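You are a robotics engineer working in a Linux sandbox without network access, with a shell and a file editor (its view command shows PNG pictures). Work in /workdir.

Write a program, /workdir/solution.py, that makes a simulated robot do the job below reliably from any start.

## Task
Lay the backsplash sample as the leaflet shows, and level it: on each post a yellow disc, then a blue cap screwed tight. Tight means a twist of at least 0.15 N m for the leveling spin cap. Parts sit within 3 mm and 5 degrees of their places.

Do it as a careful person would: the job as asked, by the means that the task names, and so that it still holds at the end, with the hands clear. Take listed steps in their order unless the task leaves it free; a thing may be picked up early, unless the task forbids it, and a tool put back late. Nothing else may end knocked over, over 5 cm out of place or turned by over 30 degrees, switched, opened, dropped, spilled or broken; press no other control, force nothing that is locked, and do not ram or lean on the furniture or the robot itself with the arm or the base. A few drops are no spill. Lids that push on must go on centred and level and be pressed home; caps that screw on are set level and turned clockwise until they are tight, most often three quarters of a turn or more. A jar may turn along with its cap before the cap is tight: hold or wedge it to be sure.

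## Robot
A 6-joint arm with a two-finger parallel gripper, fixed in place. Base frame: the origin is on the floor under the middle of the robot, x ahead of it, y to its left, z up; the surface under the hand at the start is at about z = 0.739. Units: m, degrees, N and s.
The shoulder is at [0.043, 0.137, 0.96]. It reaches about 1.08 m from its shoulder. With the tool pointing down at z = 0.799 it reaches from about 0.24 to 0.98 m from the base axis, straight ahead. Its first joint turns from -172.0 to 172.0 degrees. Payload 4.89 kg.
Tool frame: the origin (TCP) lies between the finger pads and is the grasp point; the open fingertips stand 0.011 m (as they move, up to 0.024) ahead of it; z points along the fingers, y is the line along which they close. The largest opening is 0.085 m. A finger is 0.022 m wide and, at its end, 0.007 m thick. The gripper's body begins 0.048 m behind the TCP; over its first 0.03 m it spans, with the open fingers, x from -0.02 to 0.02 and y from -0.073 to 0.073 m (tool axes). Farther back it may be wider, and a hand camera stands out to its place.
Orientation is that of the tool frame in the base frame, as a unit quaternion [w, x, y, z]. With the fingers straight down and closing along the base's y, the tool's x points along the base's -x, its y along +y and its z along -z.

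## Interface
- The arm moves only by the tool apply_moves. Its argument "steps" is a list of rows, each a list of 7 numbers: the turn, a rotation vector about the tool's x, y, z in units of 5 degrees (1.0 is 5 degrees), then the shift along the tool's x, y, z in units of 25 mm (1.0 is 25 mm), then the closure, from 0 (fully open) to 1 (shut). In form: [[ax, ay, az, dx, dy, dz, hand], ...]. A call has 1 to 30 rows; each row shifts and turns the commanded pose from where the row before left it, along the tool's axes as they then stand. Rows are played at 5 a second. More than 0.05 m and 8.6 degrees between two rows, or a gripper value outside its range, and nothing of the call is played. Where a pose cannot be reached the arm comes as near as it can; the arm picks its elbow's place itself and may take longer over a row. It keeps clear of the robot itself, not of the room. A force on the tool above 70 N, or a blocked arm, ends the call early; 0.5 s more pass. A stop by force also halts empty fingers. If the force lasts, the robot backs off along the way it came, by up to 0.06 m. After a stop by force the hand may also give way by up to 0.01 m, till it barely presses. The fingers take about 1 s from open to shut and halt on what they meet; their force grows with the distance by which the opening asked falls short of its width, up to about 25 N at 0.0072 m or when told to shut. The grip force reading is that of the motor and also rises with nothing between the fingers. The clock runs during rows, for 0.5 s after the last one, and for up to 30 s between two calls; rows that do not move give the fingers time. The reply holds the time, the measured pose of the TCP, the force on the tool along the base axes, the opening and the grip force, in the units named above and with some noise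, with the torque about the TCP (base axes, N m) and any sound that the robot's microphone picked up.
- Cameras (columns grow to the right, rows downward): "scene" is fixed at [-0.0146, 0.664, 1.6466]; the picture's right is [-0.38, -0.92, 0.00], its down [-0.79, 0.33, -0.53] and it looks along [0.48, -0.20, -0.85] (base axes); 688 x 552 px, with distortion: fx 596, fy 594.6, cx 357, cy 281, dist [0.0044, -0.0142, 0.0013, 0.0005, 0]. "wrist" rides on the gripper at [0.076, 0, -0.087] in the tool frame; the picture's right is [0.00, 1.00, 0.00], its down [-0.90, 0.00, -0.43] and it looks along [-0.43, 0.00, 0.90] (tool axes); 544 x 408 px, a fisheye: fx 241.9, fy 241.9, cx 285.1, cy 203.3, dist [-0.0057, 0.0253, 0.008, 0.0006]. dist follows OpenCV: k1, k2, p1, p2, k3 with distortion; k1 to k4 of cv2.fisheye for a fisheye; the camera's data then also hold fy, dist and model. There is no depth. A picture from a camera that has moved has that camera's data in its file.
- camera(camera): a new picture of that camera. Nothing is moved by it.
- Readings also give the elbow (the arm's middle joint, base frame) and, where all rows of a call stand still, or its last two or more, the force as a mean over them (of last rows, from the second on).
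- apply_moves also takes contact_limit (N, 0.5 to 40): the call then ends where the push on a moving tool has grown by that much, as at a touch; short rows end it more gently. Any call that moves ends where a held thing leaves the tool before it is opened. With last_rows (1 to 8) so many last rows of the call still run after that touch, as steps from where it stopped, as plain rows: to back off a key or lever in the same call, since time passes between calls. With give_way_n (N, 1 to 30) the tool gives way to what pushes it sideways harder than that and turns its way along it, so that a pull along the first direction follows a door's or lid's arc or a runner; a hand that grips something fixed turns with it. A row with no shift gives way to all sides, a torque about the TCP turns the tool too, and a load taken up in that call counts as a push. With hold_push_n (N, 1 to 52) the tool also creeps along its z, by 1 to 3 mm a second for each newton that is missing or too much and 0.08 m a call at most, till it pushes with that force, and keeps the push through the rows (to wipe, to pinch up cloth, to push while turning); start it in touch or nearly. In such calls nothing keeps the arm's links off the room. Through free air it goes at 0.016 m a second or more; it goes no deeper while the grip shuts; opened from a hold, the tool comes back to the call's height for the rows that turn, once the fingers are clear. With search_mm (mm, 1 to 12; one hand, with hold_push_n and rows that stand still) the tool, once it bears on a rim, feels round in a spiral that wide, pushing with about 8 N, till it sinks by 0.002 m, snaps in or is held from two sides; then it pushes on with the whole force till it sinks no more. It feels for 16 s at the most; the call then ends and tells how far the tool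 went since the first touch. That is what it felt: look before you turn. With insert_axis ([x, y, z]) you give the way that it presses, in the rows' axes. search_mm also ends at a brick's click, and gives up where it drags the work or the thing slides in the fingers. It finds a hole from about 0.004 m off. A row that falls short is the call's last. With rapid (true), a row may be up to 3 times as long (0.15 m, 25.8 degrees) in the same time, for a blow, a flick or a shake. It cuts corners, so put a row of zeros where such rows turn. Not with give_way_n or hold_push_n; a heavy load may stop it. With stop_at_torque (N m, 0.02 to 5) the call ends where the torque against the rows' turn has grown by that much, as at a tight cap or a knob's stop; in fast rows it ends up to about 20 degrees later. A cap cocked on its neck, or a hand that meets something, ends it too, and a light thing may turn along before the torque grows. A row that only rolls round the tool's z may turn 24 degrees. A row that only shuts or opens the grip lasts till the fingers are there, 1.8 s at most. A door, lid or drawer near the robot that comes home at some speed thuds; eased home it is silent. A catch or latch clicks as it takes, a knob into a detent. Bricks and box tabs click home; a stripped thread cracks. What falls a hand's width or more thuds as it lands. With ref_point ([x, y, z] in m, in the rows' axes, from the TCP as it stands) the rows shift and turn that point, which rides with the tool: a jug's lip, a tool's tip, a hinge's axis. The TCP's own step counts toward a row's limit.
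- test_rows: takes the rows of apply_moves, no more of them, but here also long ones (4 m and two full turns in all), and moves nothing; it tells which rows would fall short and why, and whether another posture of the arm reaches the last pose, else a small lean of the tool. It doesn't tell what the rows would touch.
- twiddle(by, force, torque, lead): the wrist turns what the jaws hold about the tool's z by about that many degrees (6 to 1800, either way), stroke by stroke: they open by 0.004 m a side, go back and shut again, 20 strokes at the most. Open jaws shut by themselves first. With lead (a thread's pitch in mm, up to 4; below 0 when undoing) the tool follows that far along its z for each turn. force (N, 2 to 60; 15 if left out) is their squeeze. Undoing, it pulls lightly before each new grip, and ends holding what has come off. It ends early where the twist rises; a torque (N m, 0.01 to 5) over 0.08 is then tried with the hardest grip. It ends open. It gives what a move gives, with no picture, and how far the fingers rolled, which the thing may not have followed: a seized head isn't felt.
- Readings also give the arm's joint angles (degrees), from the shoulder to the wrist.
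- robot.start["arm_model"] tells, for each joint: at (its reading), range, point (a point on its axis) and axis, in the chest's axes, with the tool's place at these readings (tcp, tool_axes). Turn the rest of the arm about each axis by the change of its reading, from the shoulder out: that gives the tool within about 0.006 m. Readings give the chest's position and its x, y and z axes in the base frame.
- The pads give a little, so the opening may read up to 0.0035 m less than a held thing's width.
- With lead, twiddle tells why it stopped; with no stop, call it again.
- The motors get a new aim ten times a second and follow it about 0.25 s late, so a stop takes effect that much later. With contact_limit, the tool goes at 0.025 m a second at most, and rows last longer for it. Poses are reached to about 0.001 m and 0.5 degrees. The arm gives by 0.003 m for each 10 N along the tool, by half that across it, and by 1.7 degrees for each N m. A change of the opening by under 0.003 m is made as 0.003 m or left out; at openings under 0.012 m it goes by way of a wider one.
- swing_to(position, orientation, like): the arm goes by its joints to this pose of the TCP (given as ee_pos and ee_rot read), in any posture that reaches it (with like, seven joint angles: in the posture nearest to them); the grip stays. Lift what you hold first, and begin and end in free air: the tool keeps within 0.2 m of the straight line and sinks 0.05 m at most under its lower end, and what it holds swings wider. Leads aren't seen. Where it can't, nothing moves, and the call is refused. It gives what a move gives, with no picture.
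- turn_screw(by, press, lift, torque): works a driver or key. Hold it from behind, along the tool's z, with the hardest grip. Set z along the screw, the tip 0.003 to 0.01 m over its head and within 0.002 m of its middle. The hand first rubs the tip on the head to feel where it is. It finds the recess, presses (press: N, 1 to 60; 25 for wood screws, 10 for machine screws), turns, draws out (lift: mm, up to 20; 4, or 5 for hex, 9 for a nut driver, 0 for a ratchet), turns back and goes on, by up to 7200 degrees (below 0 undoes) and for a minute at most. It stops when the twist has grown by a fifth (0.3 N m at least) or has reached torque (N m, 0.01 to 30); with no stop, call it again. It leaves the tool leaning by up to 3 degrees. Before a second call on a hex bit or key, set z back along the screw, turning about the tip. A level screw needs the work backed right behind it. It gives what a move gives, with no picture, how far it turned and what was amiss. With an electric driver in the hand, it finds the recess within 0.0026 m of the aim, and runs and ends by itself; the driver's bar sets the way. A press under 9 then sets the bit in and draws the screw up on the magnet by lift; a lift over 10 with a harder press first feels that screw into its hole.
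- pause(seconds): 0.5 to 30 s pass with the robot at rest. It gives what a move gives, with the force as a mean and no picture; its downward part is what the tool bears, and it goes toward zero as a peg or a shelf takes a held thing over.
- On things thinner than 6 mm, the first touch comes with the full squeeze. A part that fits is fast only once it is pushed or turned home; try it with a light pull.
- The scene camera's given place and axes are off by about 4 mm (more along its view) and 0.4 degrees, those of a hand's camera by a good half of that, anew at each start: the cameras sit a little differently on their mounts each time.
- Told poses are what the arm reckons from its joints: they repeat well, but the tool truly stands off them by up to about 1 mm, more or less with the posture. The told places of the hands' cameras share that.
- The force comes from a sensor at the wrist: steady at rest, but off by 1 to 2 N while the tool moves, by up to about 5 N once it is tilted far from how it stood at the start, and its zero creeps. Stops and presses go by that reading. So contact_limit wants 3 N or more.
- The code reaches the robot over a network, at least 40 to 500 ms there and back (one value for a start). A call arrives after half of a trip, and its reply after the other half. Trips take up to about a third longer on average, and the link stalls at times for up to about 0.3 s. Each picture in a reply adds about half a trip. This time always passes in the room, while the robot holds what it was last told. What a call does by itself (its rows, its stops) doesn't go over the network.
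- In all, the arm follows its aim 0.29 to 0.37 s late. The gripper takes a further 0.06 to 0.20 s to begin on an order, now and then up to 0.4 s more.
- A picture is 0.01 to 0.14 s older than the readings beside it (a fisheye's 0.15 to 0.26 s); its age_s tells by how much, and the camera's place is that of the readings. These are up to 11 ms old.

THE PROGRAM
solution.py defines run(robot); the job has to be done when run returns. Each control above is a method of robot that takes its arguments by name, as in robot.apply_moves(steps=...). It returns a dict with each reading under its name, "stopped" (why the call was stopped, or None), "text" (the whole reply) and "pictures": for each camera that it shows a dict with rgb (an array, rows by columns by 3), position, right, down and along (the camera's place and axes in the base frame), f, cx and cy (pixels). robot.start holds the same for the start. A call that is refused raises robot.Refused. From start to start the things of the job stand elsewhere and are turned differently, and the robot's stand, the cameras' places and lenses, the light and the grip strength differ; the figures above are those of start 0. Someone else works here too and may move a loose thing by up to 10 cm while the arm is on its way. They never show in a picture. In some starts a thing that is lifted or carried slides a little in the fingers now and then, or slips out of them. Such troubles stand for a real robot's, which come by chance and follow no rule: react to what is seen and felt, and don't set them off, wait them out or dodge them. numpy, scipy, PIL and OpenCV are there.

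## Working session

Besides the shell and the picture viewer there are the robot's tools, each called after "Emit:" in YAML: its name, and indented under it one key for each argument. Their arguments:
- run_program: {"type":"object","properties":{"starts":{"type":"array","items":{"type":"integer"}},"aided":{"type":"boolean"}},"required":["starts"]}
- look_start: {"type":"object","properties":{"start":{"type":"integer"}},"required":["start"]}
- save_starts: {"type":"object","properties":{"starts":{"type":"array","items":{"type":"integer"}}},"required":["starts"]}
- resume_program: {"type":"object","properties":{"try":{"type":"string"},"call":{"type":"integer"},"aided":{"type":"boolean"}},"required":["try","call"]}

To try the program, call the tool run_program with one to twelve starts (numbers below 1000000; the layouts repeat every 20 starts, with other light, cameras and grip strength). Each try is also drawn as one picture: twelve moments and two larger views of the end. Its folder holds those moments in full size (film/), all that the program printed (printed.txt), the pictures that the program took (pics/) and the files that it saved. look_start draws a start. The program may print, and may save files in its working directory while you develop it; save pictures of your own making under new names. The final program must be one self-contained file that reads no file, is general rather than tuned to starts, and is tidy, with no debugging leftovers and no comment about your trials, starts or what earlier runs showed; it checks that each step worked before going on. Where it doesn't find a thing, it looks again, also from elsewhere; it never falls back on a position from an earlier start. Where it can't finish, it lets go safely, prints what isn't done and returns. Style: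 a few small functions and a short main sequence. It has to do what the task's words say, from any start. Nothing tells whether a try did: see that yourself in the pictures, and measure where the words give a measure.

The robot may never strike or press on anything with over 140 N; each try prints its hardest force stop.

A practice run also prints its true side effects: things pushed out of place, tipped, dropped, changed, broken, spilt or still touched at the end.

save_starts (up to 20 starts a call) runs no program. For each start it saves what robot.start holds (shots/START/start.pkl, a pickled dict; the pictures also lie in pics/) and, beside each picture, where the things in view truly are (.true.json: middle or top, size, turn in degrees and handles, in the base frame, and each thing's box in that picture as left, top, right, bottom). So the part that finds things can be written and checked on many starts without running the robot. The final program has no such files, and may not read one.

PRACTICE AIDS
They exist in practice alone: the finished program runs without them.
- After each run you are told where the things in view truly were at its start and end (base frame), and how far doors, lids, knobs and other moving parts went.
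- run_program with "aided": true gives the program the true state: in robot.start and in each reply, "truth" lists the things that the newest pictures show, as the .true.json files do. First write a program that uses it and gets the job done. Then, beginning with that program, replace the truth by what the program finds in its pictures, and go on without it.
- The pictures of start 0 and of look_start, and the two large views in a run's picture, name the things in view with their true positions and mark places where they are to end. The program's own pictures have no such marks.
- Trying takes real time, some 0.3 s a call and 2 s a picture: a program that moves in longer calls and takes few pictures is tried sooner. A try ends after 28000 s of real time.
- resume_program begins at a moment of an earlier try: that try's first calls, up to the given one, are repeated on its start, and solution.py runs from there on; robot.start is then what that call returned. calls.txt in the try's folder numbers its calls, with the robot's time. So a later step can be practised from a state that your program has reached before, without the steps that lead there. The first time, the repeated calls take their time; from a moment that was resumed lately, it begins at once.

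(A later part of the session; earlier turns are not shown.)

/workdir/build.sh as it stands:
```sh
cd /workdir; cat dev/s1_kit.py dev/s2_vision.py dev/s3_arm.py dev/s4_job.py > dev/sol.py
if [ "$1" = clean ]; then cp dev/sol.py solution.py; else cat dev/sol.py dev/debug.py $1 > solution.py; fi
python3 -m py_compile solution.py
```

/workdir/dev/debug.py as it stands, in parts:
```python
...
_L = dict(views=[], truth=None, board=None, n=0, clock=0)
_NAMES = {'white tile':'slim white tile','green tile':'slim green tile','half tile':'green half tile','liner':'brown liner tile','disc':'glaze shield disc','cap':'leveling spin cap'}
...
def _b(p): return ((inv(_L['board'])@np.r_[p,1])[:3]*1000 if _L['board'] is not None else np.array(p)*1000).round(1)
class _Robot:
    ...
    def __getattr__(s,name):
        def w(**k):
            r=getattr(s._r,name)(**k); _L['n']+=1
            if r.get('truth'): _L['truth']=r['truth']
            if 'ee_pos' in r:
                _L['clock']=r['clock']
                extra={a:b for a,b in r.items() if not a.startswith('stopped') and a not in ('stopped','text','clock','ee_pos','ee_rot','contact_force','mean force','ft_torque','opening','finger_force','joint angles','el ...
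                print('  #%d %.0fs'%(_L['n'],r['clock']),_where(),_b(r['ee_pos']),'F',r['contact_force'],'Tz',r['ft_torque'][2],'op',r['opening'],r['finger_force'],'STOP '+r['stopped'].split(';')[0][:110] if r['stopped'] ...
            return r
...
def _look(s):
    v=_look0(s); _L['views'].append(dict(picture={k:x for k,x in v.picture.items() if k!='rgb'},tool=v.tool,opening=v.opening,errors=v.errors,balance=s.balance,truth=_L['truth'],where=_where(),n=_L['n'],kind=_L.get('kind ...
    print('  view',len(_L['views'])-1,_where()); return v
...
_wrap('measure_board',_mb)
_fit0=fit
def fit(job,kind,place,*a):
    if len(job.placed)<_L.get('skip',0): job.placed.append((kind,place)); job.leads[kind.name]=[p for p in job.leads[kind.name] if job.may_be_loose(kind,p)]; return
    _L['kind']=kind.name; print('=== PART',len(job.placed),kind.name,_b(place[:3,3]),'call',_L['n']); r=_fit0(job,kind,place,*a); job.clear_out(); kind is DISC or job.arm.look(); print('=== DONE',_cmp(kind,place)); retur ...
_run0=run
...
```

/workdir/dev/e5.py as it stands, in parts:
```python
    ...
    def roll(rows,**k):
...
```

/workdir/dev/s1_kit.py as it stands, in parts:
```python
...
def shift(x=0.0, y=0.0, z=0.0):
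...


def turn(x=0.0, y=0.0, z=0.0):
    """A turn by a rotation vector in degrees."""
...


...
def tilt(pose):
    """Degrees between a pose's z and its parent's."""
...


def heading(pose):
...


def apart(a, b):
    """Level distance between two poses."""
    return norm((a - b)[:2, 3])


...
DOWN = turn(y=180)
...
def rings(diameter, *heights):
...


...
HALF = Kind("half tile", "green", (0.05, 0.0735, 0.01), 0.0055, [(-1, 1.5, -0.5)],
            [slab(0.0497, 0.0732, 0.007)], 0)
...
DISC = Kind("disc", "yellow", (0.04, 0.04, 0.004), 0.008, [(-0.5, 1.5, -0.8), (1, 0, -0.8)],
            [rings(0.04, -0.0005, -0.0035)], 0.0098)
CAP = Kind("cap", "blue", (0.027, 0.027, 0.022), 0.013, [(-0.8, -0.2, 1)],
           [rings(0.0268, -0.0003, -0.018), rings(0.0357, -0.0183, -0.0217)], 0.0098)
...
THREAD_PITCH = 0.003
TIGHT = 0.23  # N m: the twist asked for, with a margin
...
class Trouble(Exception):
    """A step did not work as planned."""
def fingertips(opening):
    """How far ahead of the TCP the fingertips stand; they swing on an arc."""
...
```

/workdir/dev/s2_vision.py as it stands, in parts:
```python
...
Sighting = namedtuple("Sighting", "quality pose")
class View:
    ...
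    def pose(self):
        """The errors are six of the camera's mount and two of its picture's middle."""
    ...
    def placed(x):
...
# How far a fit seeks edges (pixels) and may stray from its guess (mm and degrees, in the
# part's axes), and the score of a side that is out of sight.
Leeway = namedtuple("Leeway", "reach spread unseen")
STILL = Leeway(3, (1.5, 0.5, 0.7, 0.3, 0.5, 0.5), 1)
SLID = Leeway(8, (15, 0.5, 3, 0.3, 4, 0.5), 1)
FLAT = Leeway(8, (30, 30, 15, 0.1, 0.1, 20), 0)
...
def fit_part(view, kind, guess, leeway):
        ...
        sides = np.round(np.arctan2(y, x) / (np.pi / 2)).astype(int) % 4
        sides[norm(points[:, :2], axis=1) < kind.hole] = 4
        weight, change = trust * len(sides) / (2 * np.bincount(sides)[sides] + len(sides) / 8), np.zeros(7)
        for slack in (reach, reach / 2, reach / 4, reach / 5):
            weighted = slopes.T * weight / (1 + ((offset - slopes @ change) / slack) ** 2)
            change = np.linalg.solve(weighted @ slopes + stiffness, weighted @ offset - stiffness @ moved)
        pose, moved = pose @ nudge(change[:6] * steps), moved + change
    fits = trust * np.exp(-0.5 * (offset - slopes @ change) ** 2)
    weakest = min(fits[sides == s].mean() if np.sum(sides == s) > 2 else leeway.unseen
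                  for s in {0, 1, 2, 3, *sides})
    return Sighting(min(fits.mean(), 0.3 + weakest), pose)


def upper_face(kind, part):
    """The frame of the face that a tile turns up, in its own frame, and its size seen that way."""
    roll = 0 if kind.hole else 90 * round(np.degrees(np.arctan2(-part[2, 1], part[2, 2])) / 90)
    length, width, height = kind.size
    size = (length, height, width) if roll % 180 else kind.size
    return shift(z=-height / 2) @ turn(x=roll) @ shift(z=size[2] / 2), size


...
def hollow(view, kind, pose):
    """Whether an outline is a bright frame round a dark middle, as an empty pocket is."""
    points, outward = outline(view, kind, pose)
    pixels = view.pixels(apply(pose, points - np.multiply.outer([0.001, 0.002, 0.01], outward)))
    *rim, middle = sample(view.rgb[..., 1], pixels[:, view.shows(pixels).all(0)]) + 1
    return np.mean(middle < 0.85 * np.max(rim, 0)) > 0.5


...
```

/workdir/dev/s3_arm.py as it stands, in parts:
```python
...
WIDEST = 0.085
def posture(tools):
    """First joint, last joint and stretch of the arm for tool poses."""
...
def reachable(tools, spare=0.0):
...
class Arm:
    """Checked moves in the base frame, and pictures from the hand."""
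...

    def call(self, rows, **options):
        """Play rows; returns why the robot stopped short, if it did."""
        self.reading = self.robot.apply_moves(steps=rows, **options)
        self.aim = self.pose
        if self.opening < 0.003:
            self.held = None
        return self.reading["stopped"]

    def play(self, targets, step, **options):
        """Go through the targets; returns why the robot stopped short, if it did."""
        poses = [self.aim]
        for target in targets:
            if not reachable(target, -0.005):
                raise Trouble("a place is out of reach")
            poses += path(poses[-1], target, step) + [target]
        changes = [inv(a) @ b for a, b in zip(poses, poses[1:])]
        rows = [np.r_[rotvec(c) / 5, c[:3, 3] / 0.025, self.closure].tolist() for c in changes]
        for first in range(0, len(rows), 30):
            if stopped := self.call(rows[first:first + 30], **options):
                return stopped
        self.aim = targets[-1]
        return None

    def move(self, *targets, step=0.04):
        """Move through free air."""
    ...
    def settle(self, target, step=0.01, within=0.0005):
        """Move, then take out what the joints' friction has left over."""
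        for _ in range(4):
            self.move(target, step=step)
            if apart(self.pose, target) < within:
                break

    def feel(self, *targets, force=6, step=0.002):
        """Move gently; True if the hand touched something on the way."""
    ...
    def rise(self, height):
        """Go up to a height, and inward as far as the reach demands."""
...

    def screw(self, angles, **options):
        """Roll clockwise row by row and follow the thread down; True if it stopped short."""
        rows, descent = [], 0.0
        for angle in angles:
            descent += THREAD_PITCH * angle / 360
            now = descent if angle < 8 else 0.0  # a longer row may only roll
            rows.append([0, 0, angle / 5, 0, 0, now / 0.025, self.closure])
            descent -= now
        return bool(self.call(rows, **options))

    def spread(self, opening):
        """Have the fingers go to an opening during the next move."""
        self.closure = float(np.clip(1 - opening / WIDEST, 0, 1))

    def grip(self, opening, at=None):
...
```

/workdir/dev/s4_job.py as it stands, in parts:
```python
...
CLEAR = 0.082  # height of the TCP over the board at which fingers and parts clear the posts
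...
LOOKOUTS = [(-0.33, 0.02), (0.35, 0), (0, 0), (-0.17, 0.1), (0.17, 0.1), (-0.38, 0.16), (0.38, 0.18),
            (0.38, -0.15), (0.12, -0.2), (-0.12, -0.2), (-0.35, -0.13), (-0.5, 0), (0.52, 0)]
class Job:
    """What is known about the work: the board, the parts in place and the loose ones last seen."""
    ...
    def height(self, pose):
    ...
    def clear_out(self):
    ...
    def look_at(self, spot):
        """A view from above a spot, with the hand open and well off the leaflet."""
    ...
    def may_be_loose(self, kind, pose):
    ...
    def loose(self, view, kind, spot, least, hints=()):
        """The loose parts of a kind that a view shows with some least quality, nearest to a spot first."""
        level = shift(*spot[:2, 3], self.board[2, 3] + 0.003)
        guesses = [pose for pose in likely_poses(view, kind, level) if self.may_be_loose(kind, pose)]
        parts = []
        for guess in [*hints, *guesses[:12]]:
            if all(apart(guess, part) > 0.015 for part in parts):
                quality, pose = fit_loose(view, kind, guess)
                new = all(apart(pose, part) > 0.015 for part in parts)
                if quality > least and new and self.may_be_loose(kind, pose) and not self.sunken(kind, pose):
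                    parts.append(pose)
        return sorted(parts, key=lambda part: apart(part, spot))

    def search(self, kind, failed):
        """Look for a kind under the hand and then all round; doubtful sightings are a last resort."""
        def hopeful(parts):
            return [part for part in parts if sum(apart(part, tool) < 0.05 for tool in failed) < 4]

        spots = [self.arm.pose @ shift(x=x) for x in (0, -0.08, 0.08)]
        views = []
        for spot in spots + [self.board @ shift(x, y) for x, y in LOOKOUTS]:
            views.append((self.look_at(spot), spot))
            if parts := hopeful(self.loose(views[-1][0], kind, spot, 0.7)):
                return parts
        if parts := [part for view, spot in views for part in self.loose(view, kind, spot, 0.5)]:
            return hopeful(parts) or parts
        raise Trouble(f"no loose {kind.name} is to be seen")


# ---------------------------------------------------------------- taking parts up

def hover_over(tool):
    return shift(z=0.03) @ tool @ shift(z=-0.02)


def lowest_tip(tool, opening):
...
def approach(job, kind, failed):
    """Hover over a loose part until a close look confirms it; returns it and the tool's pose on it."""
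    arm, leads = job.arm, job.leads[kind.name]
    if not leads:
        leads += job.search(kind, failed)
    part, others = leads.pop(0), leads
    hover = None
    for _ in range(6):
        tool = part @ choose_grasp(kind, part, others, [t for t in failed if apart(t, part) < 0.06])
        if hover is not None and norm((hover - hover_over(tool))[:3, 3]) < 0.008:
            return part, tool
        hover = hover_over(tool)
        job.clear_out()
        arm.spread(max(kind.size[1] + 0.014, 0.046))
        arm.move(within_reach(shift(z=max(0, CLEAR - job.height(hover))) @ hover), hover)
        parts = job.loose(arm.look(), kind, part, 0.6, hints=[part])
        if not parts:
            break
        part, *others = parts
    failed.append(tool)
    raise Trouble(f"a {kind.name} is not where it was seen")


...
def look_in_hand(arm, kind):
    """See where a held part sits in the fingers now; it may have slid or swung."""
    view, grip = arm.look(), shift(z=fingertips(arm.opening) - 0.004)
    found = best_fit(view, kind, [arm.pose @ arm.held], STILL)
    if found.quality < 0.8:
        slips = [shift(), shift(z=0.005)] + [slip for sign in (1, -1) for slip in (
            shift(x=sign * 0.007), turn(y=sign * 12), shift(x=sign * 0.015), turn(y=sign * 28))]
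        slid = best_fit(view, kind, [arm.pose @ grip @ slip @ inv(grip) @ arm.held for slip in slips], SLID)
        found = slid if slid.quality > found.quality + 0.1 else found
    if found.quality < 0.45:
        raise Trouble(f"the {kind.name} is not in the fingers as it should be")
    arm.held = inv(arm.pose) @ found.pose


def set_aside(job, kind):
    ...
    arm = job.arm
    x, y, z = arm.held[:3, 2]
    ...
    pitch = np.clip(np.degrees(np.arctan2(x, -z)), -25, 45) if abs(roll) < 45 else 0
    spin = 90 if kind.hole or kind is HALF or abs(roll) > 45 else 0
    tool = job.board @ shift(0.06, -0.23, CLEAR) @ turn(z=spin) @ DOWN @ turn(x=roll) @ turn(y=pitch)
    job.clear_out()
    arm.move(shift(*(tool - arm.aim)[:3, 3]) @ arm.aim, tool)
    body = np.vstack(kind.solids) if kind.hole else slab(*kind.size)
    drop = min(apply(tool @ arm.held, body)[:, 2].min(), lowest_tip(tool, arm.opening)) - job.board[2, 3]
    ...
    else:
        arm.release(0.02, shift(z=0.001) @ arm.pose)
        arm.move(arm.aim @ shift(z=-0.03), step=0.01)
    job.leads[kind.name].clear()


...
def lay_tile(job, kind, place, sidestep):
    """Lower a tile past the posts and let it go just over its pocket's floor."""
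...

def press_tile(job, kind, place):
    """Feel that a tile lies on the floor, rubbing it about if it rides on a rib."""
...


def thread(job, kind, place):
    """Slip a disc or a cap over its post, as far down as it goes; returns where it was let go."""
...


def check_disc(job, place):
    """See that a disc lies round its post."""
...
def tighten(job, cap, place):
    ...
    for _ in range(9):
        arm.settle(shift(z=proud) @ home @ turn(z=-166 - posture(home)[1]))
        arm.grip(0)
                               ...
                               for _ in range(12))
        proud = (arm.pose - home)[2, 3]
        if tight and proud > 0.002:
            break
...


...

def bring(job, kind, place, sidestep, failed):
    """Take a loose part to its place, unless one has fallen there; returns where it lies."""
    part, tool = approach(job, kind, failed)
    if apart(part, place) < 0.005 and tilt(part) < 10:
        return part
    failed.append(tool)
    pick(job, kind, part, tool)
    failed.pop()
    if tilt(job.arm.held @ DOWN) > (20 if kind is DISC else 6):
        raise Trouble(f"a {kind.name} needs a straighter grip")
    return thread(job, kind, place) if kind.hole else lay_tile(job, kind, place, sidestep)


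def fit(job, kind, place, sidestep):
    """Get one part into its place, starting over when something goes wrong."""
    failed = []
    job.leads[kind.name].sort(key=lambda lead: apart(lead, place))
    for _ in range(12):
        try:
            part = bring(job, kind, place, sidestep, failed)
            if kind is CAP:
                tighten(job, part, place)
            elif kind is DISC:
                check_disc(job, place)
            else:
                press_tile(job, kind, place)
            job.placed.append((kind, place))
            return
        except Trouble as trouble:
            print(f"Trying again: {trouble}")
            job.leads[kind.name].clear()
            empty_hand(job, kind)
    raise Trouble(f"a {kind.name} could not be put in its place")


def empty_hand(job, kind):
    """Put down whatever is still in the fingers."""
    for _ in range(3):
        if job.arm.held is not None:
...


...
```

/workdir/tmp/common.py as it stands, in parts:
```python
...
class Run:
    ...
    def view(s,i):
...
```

```bash
cd /workdir && python3 - <<'E'
def sub(s,a,b):
    assert a in s,a
    return s.replace(a,b)
def between(s,a,b,new): return s[:s.index(a)]+new+s[s.index(b,s.index(a)):]
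s=open('dev/s2_vision.py').read()
s=sub(s,"[0.001, 0.002, 0.01]","[0, 0.001, 0.002, 0.01]")
s=sub(s,"# part's axes), and the score of a side that is out of sight.","# part's axes), and which of two opposite sides counts toward its quality.")
s=sub(s,"reach spread unseen","reach spread judge")
s=sub(s,"0.5, 0.5), 1)","0.5, 0.5), max)"); s=sub(s,"4, 0.5), 1)","4, 0.5), max)"); s=sub(s,"20), 0)","20), min)")
s=between(s,"    weakest = min(","def upper_face",'''    score = {side: fits[sides == side].mean() for side in range(5) if np.sum(sides == side) > 2}
    ends, flanks = (leeway.judge(score.get(s, unseen) for s in (side, side + 2))
                    for side, unseen in ((0, 0), (1, leeway.judge(0, 1))))
    return Sighting(min(fits.mean(), 0.3 + min(ends, flanks, score.get(4, 1))), pose)


''')
open('dev/s2_vision.py','w').write(s)

s=open('dev/s3_arm.py').read()
s=between(s,"    def call(","    def play(",'''    def call(self, rows, **options):
        """Play rows; returns why the robot stopped short, if it did."""
        self.reading = self.robot.apply_moves(steps=rows, **options)
        self.aim, stopped = self.pose, self.reading["stopped"]
        if self.held is not None and (self.opening < 0.003 or "left the tool" in (stopped or "")):
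            self.held = None
            self.grip(self.opening + 0.01)
            raise Trouble("a part slipped out of the fingers")
        return stopped

''')
s=sub(s,"if apart(self.pose, target) < within:","if norm((self.pose - target)[:3, 3] * [1, 1, 0.3]) < within:")
s=between(s,"    def screw(","    def spread(",'''    def roll(self, angles, pitch=0.0, **options):
        """Roll clockwise row by row, following a thread down; True if it stopped short."""
        rows, owed = [], 0.0
        for angle in angles:
            owed += pitch * angle / 360
            descent = owed if abs(angle) < 8 and owed > 0.0004 else 0.0  # longer rows may only roll
            rows.append([0, 0, angle / 5, 0, 0, descent / 0.025, self.closure])
            owed -= descent
        return bool(self.call(rows, **options))

''')
open('dev/s3_arm.py','w').write(s)

s=open('dev/s4_job.py').read()
s=sub(s,"if self.may_be_loose(kind, pose)]","\n                   if self.may_be_loose(kind, pose) and apart(pose, view.pose) < 1.6 * self.height(view.pose)]").replace("level) \n","level)\n")
s=between(s,"    def search(","# ---------------------------------------------------------------- taking parts up",'''    def search(self, kind, failed):
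        """Look for a part that is not among the leads: under the hand and, if there are no leads, all round."""
        def fresh(view, spot, least):
            return [part for part in self.loose(view, kind, spot, least)
                    if all(apart(part, lead) > 0.018 for lead in leads)
                    and sum(apart(part, tool) < 0.05 for tool in failed) < (4 if leads else 7)]

        leads = self.leads[kind.name]
        nearby = [self.arm.pose @ shift(x, y) for x, y in ((0, 0), (-0.06, 0.06), (0.06, -0.06))]
        for spots in [nearby] if leads else [nearby, [self.board @ shift(x, y) for x, y in LOOKOUTS]]:
            looks = []
            for spot in spots:
                looks.append((self.look_at(spot), spot))
                if parts := fresh(*looks[-1], 0.7):
                    return parts
            for look in looks:
                if parts := fresh(*look, 0.55):
                    return parts
        return []


''')
s=sub(s,'''    if not leads:
        leads += job.search(kind, failed)
''','''    if not leads:
        raise Trouble(f"no loose {kind.name} is to be seen")
''')
s=between(s,"    spin = 90 if kind.hole","    job.clear_out()\n    arm.move(shift(*(tool",'''    spins = (90, 0, 180) if kind.hole or kind is HALF or abs(roll) > 45 else (0, 180)
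    tools = [job.board @ shift(0.06, -0.23, CLEAR) @ turn(z=spin) @ DOWN @ turn(x=roll) @ turn(y=pitch)
             for spin in spins]
    tool = max(tools, key=lambda tool: reachable(tool, 0.01) and reachable(shift(z=-0.1) @ tool, 0.01))
''')
s=sub(s,"    arm.move(shift(*(tool - arm.aim)[:3, 3]) @ arm.aim, tool)\n","    arm.move(shift(z=0.02) @ tool)\n")
s=sub(s,"step=0.01)\n    job.leads[kind.name].clear()\n","step=0.01)\n")
s=sub(s,"found.quality < 0.45","found.quality < 0.4")
s=between(s,"def press_tile(","def thread(",'''def press_tile(job, kind, part, place):
    """Feel that a tile lies on the floor; one that rides on a rib is dragged home and rubbed about."""
    arm = job.arm
    opening = kind.size[1] - 0.02
    home = place @ DOWN @ shift(z=-fingertips(opening))
    start = shift(*(part - place)[:3, 3]) @ home @ turn(z=-skew(part, place))
    arm.rise(start[2, 3] + 0.016)
    arm.spread(opening)
    arm.move(shift(z=(arm.aim - start)[2, 3]) @ start, shift(z=0.016) @ start)
    for radius in (0.001, 0.0025, None):
        arm.feel(shift(z=(home - arm.aim)[2, 3] - 0.003) @ arm.aim)
        proud = (arm.pose - home)[2, 3]
        if abs(proud) < 0.0014:
            return
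        if not radius or not 0 < proud < 0.016:
            raise Trouble(f"a {kind.name} does not lie flat in its pocket")
        pressed = shift(z=proud - 0.0015) @ home
        circle = [pressed @ shift(*point) for point in rings(2 * radius, 0)[::4]]
        arm.feel(shift(z=-0.0015) @ arm.pose, pressed, *circle, pressed, force=15)
        arm.move(shift(z=0.005) @ pressed)


''')
s=between(s,"        arm.settle(shift(z=proud) @ home @","        proud = (arm.pose - home)[2, 3]\n        if tight",'''        arm.roll([(-166 - posture(arm.pose)[1]) / 15] * 15)
        arm.settle(shift(z=proud) @ home @ turn(z=-166 - posture(home)[1]))
        arm.grip(0)
        if abs(arm.opening - CAP.size[1]) > 0.004:
            break
        if proud > 0.0034 and not seated:
            seated = arm.roll([23.9, 23.9, 7] * 6, THREAD_PITCH, stop_at_torque=0.12)
        else:
            seated = any(arm.roll([5] * 30, THREAD_PITCH, stop_at_torque=0.1) for _ in range(2))
        tight = seated and any(not arm.roll([2, 0, 0]) and arm.reading["ft_torque"][2] >= TIGHT
                               for _ in range(12))
''')
s=between(s,"def bring(","def empty_hand(",'''def bring(job, kind, place, sidestep, failed):
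    """Take a loose part to its place, unless one has fallen there; returns where it lies."""
    part, tool = approach(job, kind, failed)
    failed.append(tool)
    there = apart(part, place) < 0.005 if kind.hole else apart(part, place) < 0.015 and abs(skew(part, place)) < 9
    if there and tilt(part) < 15 and len(failed) % 3:
        return part
    pick(job, kind, part, tool)
    failed.pop()
    if tilt(job.arm.held @ DOWN) > (20 if kind is DISC else 6):
        raise Trouble(f"a {kind.name} needs a straighter grip")
    return thread(job, kind, place) if kind.hole else lay_tile(job, kind, place, sidestep)


def fit(job, kind, place, sidestep):
    """Get one part into its place, starting over when something goes wrong."""
    failed, leads = [], job.leads[kind.name]
    for attempt in range(14):
        try:
            if attempt or not leads:
                leads += job.search(kind, failed)
            leads.sort(key=lambda lead: apart(lead, place))
            part = bring(job, kind, place, sidestep, failed)
            if kind is CAP:
                tighten(job, part, place)
            elif kind is DISC:
                check_disc(job, place)
            else:
                press_tile(job, kind, part, place)
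            job.placed.append((kind, place))
            return
        except Trouble as trouble:
            print(f"Trying again: {trouble}")
            empty_hand(job, kind)
    raise Trouble(f"a {kind.name} could not be put in its place")


''')
open('dev/s4_job.py','w').write(s)
s=open('dev/s1_kit.py').read()
s=sub(s,'''def apart(''','''def skew(a, b):
    """Degrees by which one tile is turned against another; its two ends are alike."""
    return (heading(a) - heading(b) + 90) % 180 - 90


def apart(''')
open('dev/s1_kit.py','w').write(s)
s=open('dev/debug.py').read()
s=sub(s,"kind=_L.get('kind'),","kind=_L.get('kind'),done=_L.get('done',0),")
s=sub(s,"_L['kind']=kind.name;","_L['kind']=kind.name; _L['done']=len(job.placed);")
s=sub(s,"if r.get('truth'): _L['truth']=r['truth']","if r.get('truth') and r.get('pictures'): _L['truth']=r['truth']")
s=sub(s,"_fit0=fit\n","""_search0=Job.search
def _search(job,kind,failed):
    r=_search0(job,kind,failed); print('    TRUTH',' '.join('%s/%d/%d'%(_b(t['centre']).round().astype(int).tolist(),(t['yaw']-heading(job.board)+90)%180-90,t['tilt']) for t in _L['truth'] or [] if t['name']==_NAMES[kind.name] and all(norm((t['centre']-p[:3,3])[:2])>.003 for k,p in job.placed if k is kind)),'FOUND',' '.join('%s/%d'%(_b(p[:3,3]).round().astype(int).tolist(),tilt(p)) for p in r)); return r
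Job.search=_search
_fit0=fit
""")
open('dev/debug.py','w').write(s)
open('dev/inj.py','w').write('''
# practice only: let go of parts at random moments to exercise the recovery
_rng=None; _call0=Arm.call; _pick0=pick; _tighten0=tighten; _P=dict(rate=.6)
def pick(job,kind,part,tool):
    global _rng
    _rng=_rng or np.random.default_rng(int(abs(job.board[0,3])*1e7))
    first=_L.get('injected')!=len(job.placed); _L['injected']=len(job.placed)
    _L['fuse']=int(_rng.integers(2,26)) if first and _rng.random()<_P['rate'] else None
    return _pick0(job,kind,part,tool)
def call(arm,rows,**k):
    if arm.held is not None and _L.get('fuse') is not None:
        n=_L['fuse']; _L['fuse']-=len(rows)
        if n<len(rows):
            _L['fuse']=None; c=max(0,1-(arm.opening+.012)/WIDEST); n=max(0,n-2)
            arm.reading=arm.robot.apply_moves(steps=rows[:n]+[r[:6]+[c] for r in rows[n:n+3]]+[[0]*6+[c]],**k); arm.aim=arm.pose; arm.held=None; arm.closure=c
            raise Trouble('INJECTED DROP at %s'%_b(arm.pose[:3,3]))
    return _call0(arm,rows,**k)
Arm.call=call
def tighten(job,cap,place):
    if len(job.placed)==13: _tighten0(job,cap,place)
''')
E
sh build.sh dev/inj.py;  K="white tile,disc" python3 tmp/ev5.py 13.4 13.11 13.1;  python3 tmp/ev3.py 13.1 13.11 13.19 | grep " hand "
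```

```text
white tile 22 mean 0.99 low  | false 3 13.4:9=0.65@89,90,-4/33 13.4:14=0.65@-229,-82,10/3 13.11:10=0.63@90,89,-3/34
disc 21 mean 0.94 low  | false 2 13.1:54=0.78@-181,-92,2/21 13.1:9=0.61@274,220,2/11 13.11:60=0.56@420,-33,4/18
cap         hand     9 mean [ 0.85  2.06 -0.42 -2.67  0.46] sd [0.06 0.73 0.32 1.02 0.58] minq 0.76 max [3.45 0.87 4.27 1.99]
disc        hand    15 mean [ 0.83  0.76 -0.45 -0.82  0.24] sd [0.08 0.44 0.41 0.88 0.16] minq 0.71 max [1.48 1.17 2.02 0.69]
green tile  hand     7 mean [ 0.81  0.17 -0.   -0.12  0.32] sd [0.08 0.46 0.63 0.52 0.12] minq 0.71 max [0.95 0.9  0.89 0.58]
half tile   hand    12 mean [ 0.88  0.18 -0.23 -0.35  0.23] sd [0.08 0.79 0.43 0.57 0.1 ] minq 0.75 max [1.34 0.87 1.12 0.43]
liner       hand     7 mean [ 0.77  0.41  0.05 -0.51  0.23] sd [0.09 0.53 0.19 0.57 0.12] minq 0.65 max [1.2  0.3  1.58 0.46]
white tile  hand    20 mean [0.94 0.15 0.01 0.28 0.25] sd [0.06 0.58 0.54 0.49 0.21] minq 0.70 max [1.28 1.25 1.51 1.09]
```

Emit:
run_program:
  starts: [2,3,24,6,9,16]
  aided: true

```text
start 2: the program ran to its end; ended at 1028 s after 547 calls; force stops 0; side effects: none; picture: runs/014_start2/film.png
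truly, at the start (base frame, m): slim white tile middle [0.533, 0.158, 0.768], turned -97.0 degrees; slim white tile middle [0.468, -0.398, 0.768], turned -97.0 degrees; green half tile middle [0.63, -0.387, 0.768], turned -97.0 degrees; slim green tile middle [0.612, 0.149, 0.768], turned -97.0 degrees; green half tile middle [0.71, -0.396, 0.768], turned -97.0 degrees; slim white tile middle [0.692, 0.14, 0.768], turned -97.0 degrees; slim white tile middle [0.547, -0.407, 0.768], turned -97.0 degrees; brown liner tile middle [0.756, 0.132, 0.77], turned -97.0 degrees; brown liner tile middle [0.806, 0.126, 0.77], turned -97.0 degrees; glaze shield disc middle [0.562, 0.281, 0.765], turned -97.0 degrees; glaze shield disc middle [0.637, 0.272, 0.765], turned -97.0 degrees; glaze shield disc middle [0.711, 0.263, 0.765], turned -97.0 degrees; glaze shield disc middle [0.786, 0.255, 0.765], turned -97.0 degrees; leveling spin cap middle [0.421, -0.554, 0.762], turned 65.0 degrees; leveling spin cap middle [0.642, -0.482, 0.766], turned -112.0 degrees; leveling spin cap middle [0.744, -0.509, 0.766], turned 71.0 degrees
truly, at the end (base frame, m): slim white tile middle [0.526, -0.046, 0.772], turned -97.0 degrees; slim white tile middle [0.509, -0.198, 0.772], turned -97.0 degrees; green half tile middle [0.583, -0.014, 0.772], turned -97.0 degrees; slim green tile middle [0.57, -0.128, 0.772], turned -97.0 degrees; green half tile middle [0.557, -0.241, 0.772], turned -97.0 degrees; slim white tile middle [0.632, -0.058, 0.772], turned -97.0 degrees; slim white tile middle [0.614, -0.21, 0.772], turned -97.0 degrees; brown liner tile middle [0.669, -0.062, 0.774], turned -97.0 degrees; brown liner tile middle [0.652, -0.214, 0.774], turned -97.0 degrees; glaze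 shield disc middle [0.556, -0.011, 0.779], turned -11.0 degrees; glaze shield disc middle [0.6, -0.093, 0.779], turned -87.0 degrees; glaze shield disc middle [0.538, -0.162, 0.779], turned 160.0 degrees; glaze shield disc middle [0.583, -0.245, 0.779], turned -87.0 degrees; leveling spin cap middle [0.539, -0.162, 0.804], turned 175.0 degrees; leveling spin cap middle [0.557, -0.01, 0.792], turned 9.0 degrees; leveling spin cap middle [0.601, -0.093, 0.804], turned 144.0 degrees
                                                                                                                                                                                                                                                                                                                                                                                                                                                                                                                                                                                                                                                                                                                                                                                                                                                                                                                                                                                                                                                                                                                                                                                                                                                                                                                                                                                                                                                                                                                                                                                                                                                                                                                                                                                                                                                                                                                                                                                          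                                                                                                                                                                                                                                                                                                                                                                                                                                                                                                                                                                                       real 1413 s cpu 65

start 3: the program ran to its end; ended at 1191 s after 541 calls; force stops 0; side effects: none; picture: runs/014_start3/film.png
truly, at the start (base frame, m): slim white tile middle [0.303, 0.498, 0.757], turned -51.0 degrees; slim white tile middle [0.658, 0.065, 0.757], turned -51.0 degrees; green half tile middle [0.762, 0.19, 0.757], turned -51.0 degrees; slim green tile middle [0.364, 0.549, 0.757], turned -51.0 degrees; green half tile middle [0.824, 0.24, 0.757], turned -51.0 degrees; slim white tile middle [0.426, 0.599, 0.757], turned -51.0 degrees; slim white tile middle [0.72, 0.116, 0.757], turned -51.0 degrees; brown liner tile middle [0.477, 0.641, 0.759], turned -51.0 degrees; brown liner tile middle [0.515, 0.672, 0.759], turned -51.0 degrees; glaze shield disc middle [0.235, 0.604, 0.754], turned -51.0 degrees; glaze shield disc middle [0.293, 0.652, 0.754], turned -51.0 degrees; glaze shield disc middle [0.351, 0.699, 0.754], turned -51.0 degrees; glaze shield disc middle [0.409, 0.747, 0.754], turned -51.0 degrees; leveling spin cap middle [0.774, -0.046, 0.751], turned -78.0 degrees; leveling spin cap middle [0.837, 0.056, 0.755], turned -32.0 degrees; leveling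 spin cap middle [0.864, 0.157, 0.755], turned 84.0 degrees
truly, at the end (base frame, m): slim white tile middle [0.445, 0.351, 0.761], turned -51.0 degrees; slim white tile middle [0.542, 0.233, 0.761], turned -50.0 degrees; green half tile middle [0.461, 0.414, 0.761], turned -50.0 degrees; slim green tile middle [0.534, 0.326, 0.761], turned -50.0 degrees; green half tile middle [0.608, 0.238, 0.761], turned -51.0 degrees; slim white tile middle [0.526, 0.419, 0.761], turned -50.0 degrees; slim white tile middle [0.624, 0.3, 0.761], turned -50.0 degrees; brown liner tile middle [0.556, 0.443, 0.763], turned -50.0 degrees; brown liner tile middle [0.653, 0.325, 0.763], turned -51.0 degrees; glaze shield disc middle [0.44, 0.397, 0.768], turned -125.0 degrees; glaze shield disc middle [0.531, 0.373, 0.768], turned -34.0 degrees; glaze shield disc middle [0.538, 0.28, 0.768], turned 29.0 degrees; glaze shield disc middle [0.628, 0.254, 0.768], turned -38.0 degrees; leveling spin cap middle [0.628, 0.254, 0.793], turned 58.0 degrees; leveling spin cap middle [0.531, 0.372, 0.793], turned 80.0 degrees; leveling spin cap middle [0.441, 0.398, 0.781], turned 144.0 degrees
                                                                                                                                                                                                                                                                                                                                                                                                                                                                                                                                                                                                                                                                                                                                                                                                                                                                                                                                                                                                                                                                                                                                                                                                                                                        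                                                                                                                                                                                                                                                                                                                                                                                                                                                                                                                                                                                                                                                                                                                                                                                                                                                                                                                                                                                                                                                                                                                                                                                                                                                                                                                         real 1504 s cpu 88

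start 24: the program ran to its end; ended at 1365 s after 719 calls; force stops 0; side effects: none; picture: runs/014_start24/film.png
truly, at the start (base frame, m): slim white tile middle [0.357, 0.585, 0.773], turned -49.0 degrees; slim white tile middle [0.727, 0.165, 0.773], turned -49.0 degrees; green half tile middle [0.827, 0.293, 0.773], turned -49.0 degrees; slim green tile middle [0.417, 0.638, 0.773], turned -49.0 degrees; green half tile middle [0.887, 0.346, 0.773], turned -49.0 degrees; slim white tile middle [0.477, 0.691, 0.773], turned -49.0 degrees; slim white tile middle [0.787, 0.217, 0.773], turned -49.0 degrees; brown liner tile middle [0.526, 0.734, 0.776], turned -49.0 degrees; brown liner tile middle [0.564, 0.767, 0.776], turned -49.0 degrees; glaze shield disc middle [0.286, 0.689, 0.77], turned -49.0 degrees; glaze shield disc middle [0.342, 0.738, 0.77], turned -49.0 degrees; glaze shield disc middle [0.398, 0.788, 0.77], turned -49.0 degrees; glaze shield disc middle [0.455, 0.837, 0.77], turned -49.0 degrees; leveling spin cap middle [0.736, 0.027, 0.759], turned -14.0 degrees; leveling spin cap middle [0.902, 0.237, 0.771], turned 28.0 degrees; leveling spin cap middle [0.972, 0.288, 0.771], turned -102.0 degrees
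truly, at the end (base frame, m): slim white tile middle [0.505, 0.444, 0.777], turned -49.0 degrees; slim white tile middle [0.606, 0.329, 0.777], turned -49.0 degrees; green half tile middle [0.519, 0.507, 0.777], turned -48.0 degrees; slim green tile middle [0.595, 0.421, 0.777], turned -49.0 degrees; green half tile middle [0.671, 0.335, 0.777], turned -49.0 degrees; slim white tile middle [0.584, 0.514, 0.777], turned -49.0 degrees; slim white tile middle [0.685, 0.399, 0.777], turned -49.0 degrees; brown liner tile middle [0.424, 0.268, 0.756], turned 39.0 degrees; brown liner tile middle [0.612, 0.539, 0.78], turned -49.0 degrees; glaze shield disc middle [0.286, 0.689, 0.77], turned -49.0 degrees; glaze shield disc middle [0.342, 0.738, 0.77], turned -49.0 degrees; glaze shield disc middle [0.398, 0.788, 0.77], turned -49.0 degrees; glaze shield disc middle [0.455, 0.837, 0.77], turned -49.0 degrees; leveling spin cap middle [0.736, 0.027, 0.759], turned -14.0 degrees; leveling spin cap middle [0.902, 0.237, 0.771], turned 28.0 degrees; leveling spin cap middle [0.972, 0.288, 0.771], turned -102.0 degrees
                                                                                                                                                                                                                                                                                                                                                                                                                                                                                                                                                                                                                                                                                                                                                                                                                                                                                                                                                                                                                                                                                                                                                                                                                                                                                                                    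                                                                                                                                                                                                                                                                                                                                                                                                                                                                                                                                                                                                                                                                                                                                                                                                                                                                                                                                                                                                                                                                                                                                                                                                                                                            real 1463 s cpu 150

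start 6: the program ran to its end; ended at 884 s after 529 calls; force stops 0; side effects: none; picture: runs/014_start6/film.png
truly, at the start (base frame, m): slim white tile middle [0.194, 0.569, 0.773], turned -45.0 degrees; slim white tile middle [0.593, 0.175, 0.773], turned -45.0 degrees; green half tile middle [0.684, 0.31, 0.773], turned -45.0 degrees; slim green tile middle [0.25, 0.626, 0.773], turned -45.0 degrees; green half tile middle [0.74, 0.367, 0.773], turned -45.0 degrees; slim white tile middle [0.306, 0.683, 0.773], turned -45.0 degrees; slim white tile middle [0.649, 0.232, 0.773], turned -45.0 degrees; brown liner tile middle [0.352, 0.729, 0.775], turned -45.0 degrees; brown liner tile middle [0.387, 0.764, 0.775], turned -45.0 degrees; glaze shield disc middle [0.116, 0.667, 0.77], turned -45.0 degrees; glaze shield disc middle [0.168, 0.721, 0.77], turned -45.0 degrees; glaze shield disc middle [0.221, 0.774, 0.77], turned -45.0 degrees; glaze shield disc middle [0.274, 0.827, 0.77], turned -45.0 degrees; leveling spin cap middle [0.585, 0.073, 0.759], turned 50.0 degrees; leveling spin cap middle [0.754, 0.174, 0.771], turned 144.0 degrees; leveling spin cap middle [0.767, 0.288, 0.771], turned 29.0 degrees
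truly, at the end (base frame, m): slim white tile middle [0.534, 0.406, 0.777], turned -45.0 degrees; slim white tile middle [0.459, 0.331, 0.777], turned -45.0 degrees; green half tile middle [0.361, 0.503, 0.777], turned -45.0 degrees; slim green tile middle [0.443, 0.422, 0.777], turned -45.0 degrees; green half tile middle [0.524, 0.341, 0.777], turned -45.0 degrees; slim white tile middle [0.35, 0.438, 0.777], turned -45.0 degrees; slim white tile middle [0.425, 0.514, 0.777], turned -45.0 degrees; brown liner tile middle [0.452, 0.541, 0.779], turned -45.0 degrees; brown liner tile middle [0.561, 0.433, 0.779], turned -45.0 degrees; glaze shield disc middle [0.342, 0.484, 0.784], turned -38.0 degrees; glaze shield disc middle [0.434, 0.467, 0.784], turned -43.0 degrees; glaze shield disc middle [0.451, 0.377, 0.784], turned 44.0 degrees; glaze shield disc middle [0.542, 0.36, 0.784], turned -30.0 degrees; leveling spin cap middle [0.434, 0.468, 0.809], turned 120.0 degrees; leveling spin cap middle [0.451, 0.377, 0.809], turned -140.0 degrees; leveling spin cap middle [0.342, 0.484, 0.796], turned 146.0 degrees
                                                                                                                                                                                                                                                                                                                                                                                                                                                                                                                                                                                                                                                                                                                                                                                                                                                                                                                                                                                                                                                                                                                                                                                                                                                                                                                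                                                                                                                                                                                                                                                                                                                                                                                                                                                                                                                                                                                                                                                                                                                                                                                                                                                                                                                                                                                                                                                                                                                                                                                                                                                                 real 1227 s cpu 62

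start 9: the program ran to its end; ended at 853 s after 536 calls; force stops 0; side effects: none; picture: runs/014_start9/film.png
truly, at the start (base frame, m): slim white tile middle [0.291, 0.649, 0.755], turned -49.0 degrees; slim white tile middle [0.66, 0.227, 0.755], turned -49.0 degrees; green half tile middle [0.761, 0.355, 0.755], turned -49.0 degrees; slim green tile middle [0.351, 0.702, 0.755], turned -49.0 degrees; green half tile middle [0.821, 0.408, 0.755], turned -49.0 degrees; slim white tile middle [0.412, 0.754, 0.755], turned -49.0 degrees; slim white tile middle [0.72, 0.28, 0.755], turned -49.0 degrees; brown liner tile middle [0.46, 0.797, 0.758], turned -49.0 degrees; brown liner tile middle [0.498, 0.83, 0.758], turned -49.0 degrees; glaze shield disc middle [0.22, 0.753, 0.752], turned -49.0 degrees; glaze shield disc middle [0.277, 0.802, 0.752], turned -49.0 degrees; glaze shield disc middle [0.333, 0.852, 0.752], turned -49.0 degrees; glaze shield disc middle [0.389, 0.901, 0.752], turned -49.0 degrees; leveling spin cap middle [0.725, 0.112, 0.753], turned 171.0 degrees; leveling spin cap middle [0.835, 0.309, 0.753], turned -47.0 degrees; leveling spin cap middle [0.945, 0.31, 0.753], turned 144.0 degrees
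truly, at the end (base frame, m): slim white tile middle [0.438, 0.507, 0.759], turned -48.0 degrees; slim white tile middle [0.539, 0.392, 0.759], turned -49.0 degrees; green half tile middle [0.453, 0.571, 0.759], turned -48.0 degrees; slim green tile middle [0.528, 0.484, 0.759], turned -49.0 degrees; green half tile middle [0.604, 0.399, 0.759], turned -49.0 degrees; slim white tile middle [0.517, 0.577, 0.759], turned -49.0 degrees; slim white tile middle [0.619, 0.462, 0.759], turned -49.0 degrees; brown liner tile middle [0.546, 0.602, 0.762], turned -49.0 degrees; brown liner tile middle [0.647, 0.487, 0.762], turned -49.0 degrees; glaze shield disc middle [0.432, 0.553, 0.766], turned -54.0 degrees; glaze shield disc middle [0.524, 0.531, 0.766], turned -93.0 degrees; glaze shield disc middle [0.533, 0.438, 0.766], turned 6.0 degrees; glaze shield disc middle [0.623, 0.415, 0.766], turned -116.0 degrees; leveling spin cap middle [0.523, 0.53, 0.791], turned -122.0 degrees; leveling spin cap middle [0.432, 0.553, 0.779], turned 64.0 degrees; leveling spin cap middle [0.624, 0.416, 0.791], turned -122.0 degrees
                                                                                                                                                                                                                                                                                                                                                                                                                                                                                                                                                                                                                                                                                                                                                                                                                                                                                                                                                                                                                                                                                                                                                                                                                                                                                                               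                                                                                                                                                                                                                                                                                                                                                                                                                                                                                                                                                                                                                                                                                                                                                                                                                                                                                                                                                                                                                                                                                                                                                                                                                                                                  real 1154 s cpu 51

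start 16: the program ran to its end; ended at 1267 s after 659 calls; force stops 0; side effects: none; picture: runs/014_start16/film.png
truly, at the start (base frame, m): slim white tile middle [0.128, 0.568, 0.766], turned -40.0 degrees; slim white tile middle [0.556, 0.207, 0.766], turned -40.0 degrees; green half tile middle [0.636, 0.349, 0.766], turned -40.0 degrees; slim green tile middle [0.179, 0.629, 0.766], turned -40.0 degrees; green half tile middle [0.688, 0.41, 0.766], turned -40.0 degrees; slim white tile middle [0.231, 0.69, 0.766], turned -40.0 degrees; slim white tile middle [0.607, 0.268, 0.766], turned -40.0 degrees; brown liner tile middle [0.273, 0.74, 0.769], turned -40.0 degrees; brown liner tile middle [0.305, 0.778, 0.769], turned -40.0 degrees; glaze shield disc middle [0.042, 0.66, 0.763], turned -40.0 degrees; glaze shield disc middle [0.09, 0.717, 0.763], turned -40.0 degrees; glaze shield disc middle [0.138, 0.775, 0.763], turned -40.0 degrees; glaze shield disc middle [0.187, 0.832, 0.763], turned -40.0 degrees; leveling spin cap middle [0.624, 0.083, 0.758], turned 161.0 degrees; leveling spin cap middle [0.812, 0.389, 0.76], turned -18.0 degrees; leveling spin cap middle [0.708, 0.288, 0.764], turned -131.0 degrees
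truly, at the end (base frame, m): slim white tile middle [0.294, 0.451, 0.77], turned -40.0 degrees; slim white tile middle [0.411, 0.352, 0.77], turned -40.0 degrees; green half tile middle [0.299, 0.515, 0.77], turned -40.0 degrees; slim green tile middle [0.387, 0.442, 0.77], turned -40.0 degrees; green half tile middle [0.475, 0.367, 0.77], turned -40.0 degrees; slim white tile middle [0.363, 0.531, 0.77], turned -40.0 degrees; slim white tile middle [0.48, 0.433, 0.77], turned -40.0 degrees; brown liner tile middle [0.366, 0.649, 0.765], turned -34.0 degrees; brown liner tile middle [0.387, 0.56, 0.773], turned -40.0 degrees; glaze shield disc middle [0.042, 0.66, 0.763], turned -40.0 degrees; glaze shield disc middle [0.09, 0.717, 0.763], turned -40.0 degrees; glaze shield disc middle [0.138, 0.775, 0.763], turned -40.0 degrees; glaze shield disc middle [0.187, 0.832, 0.763], turned -40.0 degrees; leveling spin cap middle [0.624, 0.083, 0.758], turned 161.0 degrees; leveling spin cap middle [0.812, 0.389, 0.76], turned -18.0 degrees; leveling spin cap middle [0.708, 0.288, 0.764], turned -131.0 degrees
                                                                                                                                                                                                                                                                                                                                                                                                                                                                                                                                                                                                                                                                                                                                                                                                                                                                                                                                                                                                                                                                                                                                                                                                                                                                                                                         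                                                                                                                                                                                                                                                                                                                                                                                                                                                                                                                                                                                                                                                                                                                                                                                                                                                                                                                                                                                                                                                                                                                                                                                                                                                       real 1371 s cpu 155
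```

```bash
cd /workdir && cat > tmp/sum.sh <<'E'
for d in /workdir/runs/$1_start${2:-*}; do echo "--- ${d##*/}"; grep "=== PART\|Trying\|CRASH\|Stopped\|sample is\|Error\|TRUTH" $d/printed.txt | awk '/=== PART/{p="P"$3" "$4; next} /TRUTH/{if(!T) next} {if(p!="") printf "%s: ",p; p=""; sub(/Trying again: /,""); print}' T=$3 | cut -c1-220 | uniq -c | sed 's/^ *1 //; s/^ *//'; done
E
sh tmp/sum.sh 014
```

```text
--- 014_start16
P0 white: INJECTED DROP at [-76.6 -68.6  82.1]
P2 half: INJECTED DROP at [-115.1   -7.7   66.8]
P3 green: INJECTED DROP at [ -0.2 -11.   70.8]
a green tile does not lie flat in its pocket
P5 white: INJECTED DROP at [-177.9   61.6   82.3]
P6 white: INJECTED DROP at [76.5 42.2 38.6]
P7 liner: INJECTED DROP at [-76.4  79.1  81.5]
P8 liner: no loose liner is to be seen
2 no loose liner is to be seen
a liner lies out of reach
2 no loose liner is to be seen
a liner lies out of reach
2 no loose liner is to be seen
the arm fell short of its aim
4 no loose liner is to be seen
Stopped: a liner could not be put in its place. Not in place: liner, disc, disc, disc, disc, cap, cap, cap, cap.
--- 014_start2
P0 white: INJECTED DROP at [-76.2 -64.   39.4]
P1 white: INJECTED DROP at [ 77.6 -68.1  66.8]
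P3 green: INJECTED DROP at [  0.3 -10.7  72. ]
2 a green tile does not lie flat in its pocket
a green tile would not go into its pocket
P5 white: INJECTED DROP at [-76.3  46.   59.9]
P6 white: INJECTED DROP at [76.5 46.5 71. ]
P7 liner: INJECTED DROP at [-76.4  80.   67. ]
P9 disc: INJECTED DROP at [-295.8  -55.9   82.1]
P11 disc: INJECTED DROP at [-72.1  -6.7  82.5]
something is in the fingers' way at a disc
P13 cap: INJECTED DROP at [343.7 101.2  66.5]
P14 cap: INJECTED DROP at [-37.9  14.5  74.9]
P15 cap: INJECTED DROP at [219.3 -70.2  82.2]
P16 cap: a cap needs a straighter grip
The sample is laid and its caps are tight.
--- 014_start24
P0 white: INJECTED DROP at [-76.9 -64.6  37.6]
P1 white: INJECTED DROP at [ 76.1 -64.7  37.5]
P3 green: INJECTED DROP at [-175.2   -4.5   82.2]
P4 half: a part slipped out of the fingers
P6 white: a part slipped out of the fingers
P7 liner: INJECTED DROP at [-176.7  111.7   82.3]
2 the fingers missed a liner
a liner is not where it was seen
a liner needs a straighter grip
P8 liner: a liner needs a straighter grip
7 no loose liner is to be seen
a liner lies out of reach
5 no loose liner is to be seen
Stopped: a liner could not be put in its place. Not in place: liner, disc, disc, disc, disc, cap, cap, cap, cap.
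--- 014_start3
P0 white: INJECTED DROP at [-75.9 -67.9  81.6]
P1 white: INJECTED DROP at [ 77.  -67.8  70.4]
P4 half: INJECTED DROP at [250.2 157.5  65.9]
P9 disc: INJECTED DROP at [-260.2  -51.4   82.4]
P10 disc: INJECTED DROP at [-38.5  14.7  49.2]
P11 disc: a disc is not where it was seen
7 a disc is not where it was seen
INJECTED DROP at [ 38.4 -38.   59.4]
P13 cap: INJECTED DROP at [-115.   -37.4   67.6]
P14 cap: INJECTED DROP at [-38.8  15.7  82.6]
P16 cap: INJECTED DROP at [387.4 -48.2  81.4]
a cap is not where it was seen
The sample is laid and its caps are tight.
--- 014_start6
P0 white: a part slipped out of the fingers
3 something is in the fingers' way at a white tile
P2 half: INJECTED DROP at [250.3  78.5  65.9]
P3 green: INJECTED DROP at [-280.    -0.2   82. ]
P5 white: INJECTED DROP at [279.4  -1.3  66.8]
P6 white: INJECTED DROP at [76.8 45.  44.9]
P8 liner: INJECTED DROP at [78.2 79.  47.8]
P9 disc: INJECTED DROP at [-295.   -56.7   82. ]
P11 disc: INJECTED DROP at [-257.4   42.3   81.7]
P13 cap: INJECTED DROP at [324.9 121.2  82.7]
P14 cap: INJECTED DROP at [-38.3  14.9  74.7]
P15 cap: INJECTED DROP at [287.8   9.5  82.5]
P16 cap: INJECTED DROP at [174.7  36.7  82.7]
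The sample is laid and its caps are tight.
--- 014_start9
P0 white: INJECTED DROP at [-178.3  -75.6   82.2]
P1 white: INJECTED DROP at [ 75.8 -63.8  38.7]
P3 green: INJECTED DROP at [-174.7   -5.9   81.5]
P4 half: INJECTED DROP at [114.6 -16.5  65.5]
P5 white: INJECTED DROP at [-75.6  45.5  63.3]
P6 white: INJECTED DROP at [279.2  -1.8  66.8]
P7 liner: INJECTED DROP at [-77.4  78.8  70.8]
P8 liner: a liner needs a straighter grip
P10 disc: INJECTED DROP at [-404.7    7.7   82. ]
P11 disc: the disc is not in the fingers as it should be
P12 disc: the disc is not in the fingers as it should be
P13 cap: INJECTED DROP at [334.4 105.1  66.8]
P15 cap: INJECTED DROP at [ 38.1 -37.4  82.9]
P16 cap: a cap needs a straighter grip
The sample is laid and its caps are tight.
```

```bash
cd /workdir && cat > tmp/part.sh <<'E'
sed -n "/=== PART $3 /,/=== DONE/p" /workdir/runs/$1_start$2/printed.txt | grep -v "rise/move\|pick/move\|settle\|approach/move\|look_at/move\|tighten" | awk '/^  view/{v=$2; n=0; next} /fit loose/{n++; if(n>1) next} /^    fit/{sub(/^    fit/,"v"v)} {print}' | sed 's/  */ /g; s/STOP stopped in row [0-9]*: the force.*/TOUCH/; s/ Tz [-0-9.]*//' | cut -c1-150
E
sh tmp/part.sh 014 16 8 | head -16; echo; sh tmp/part.sh 014 24 8 | head -22;  grep -A14 "view 9 " runs/014_start16/printed.txt | grep "view\|liner" | cut -c1-120
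```

```text
=== PART 8 liner [76.5 79.5 15. ] call 262
v73 loose q=0.46 liner at [-143.1 94.4 -6.4] tilt 0.0
v75 loose q=0.46 liner at [-143.1 94.4 -6.4] tilt 0.0
 TRUTH [-150, 133, -1]/6/177 FOUND 
Trying again: no loose liner is to be seen
v77 loose q=0.46 liner at [761. 331.3 2.2] tilt 89.1
v78 loose q=0.46 liner at [761. 331.3 2.2] tilt 89.1
v89 loose q=0.46 liner at [-147.7 86.7 2. ] tilt 0.0
v91 loose q=0.46 liner at [-147.7 86.7 2. ] tilt 0.0
 TRUTH [-150, 133, -1]/6/177 FOUND 
Trying again: no loose liner is to be seen
v105 loose q=0.47 liner at [-142.9 96.9 -7.3] tilt 0.0
v107 loose q=0.47 liner at [-142.9 96.9 -7.3] tilt 0.0
 TRUTH [-150, 133, -1]/6/177 FOUND 
Trying again: no loose liner is to be seen
v109 loose q=0.55 liner at [743.1 322.5 -0.5] tilt 84.5

=== PART 8 liner [76.5 79.5 15. ] call 317
 GRASP rel 90 lean 11 [ 11.69 -21.79 0.36]
v72 loose q=0.96 liner at [ 25.1 -251. -14.2] tilt 82.4 ERR [0.1 0.1 0.2] truetilt 90 dyaw 1.0
 GRASP rel 90 lean 8 [ 12.57 -20.54 0.34]
 #322 577s pick/pick/feel [ 28.6 -250.8 9.6] F [0.0, -0.5, 1.2] op 0.0272 0.1 
 #324 580s pick/pick/grip [ 28.5 -250.7 10.7] F [0.0, -0.6, 1.9] op 0.0157 27.4 
v73 look_in_hand q=0.89 liner at [ 25.6 -251.4 56.9] tilt 82.5 ERR [-0.2 0.4 0.3] truetilt 89 dyaw 0.2
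 HELD [-0.14 6.99 24.85] zaxis [ 0.24 89.76] yaw 0.24
Trying again: a liner needs a straighter grip
 #327 584s empty_hand/set_aside/move [ 51.4 -235.9 96.4] F [-0.6, -0.3, 0.6] op 0.0275 0.0 
 TRUTH [2, -241, -16]/87/180 FOUND 
Trying again: no loose liner is to be seen
v103 loose q=0.46 liner at [-144. 93. -4.6] tilt 0.0
v105 loose q=0.46 liner at [-144. 93. -4.6] tilt 0.0
 TRUTH [2, -241, -16]/87/180 FOUND 
Trying again: no loose liner is to be seen
 TRUTH [2, -241, -16]/87/180 FOUND 
Trying again: no loose liner is to be seen
v134 loose q=0.46 liner at [-105.8 113.2 -17.6] tilt 0.0
v137 loose q=0.46 liner at [-105.8 113.2 -17.6] tilt 0.0
 TRUTH [2, -241, -16]/87/180 FOUND 
Trying again: no loose liner is to be seen
  view 9 __init__/look_at
```

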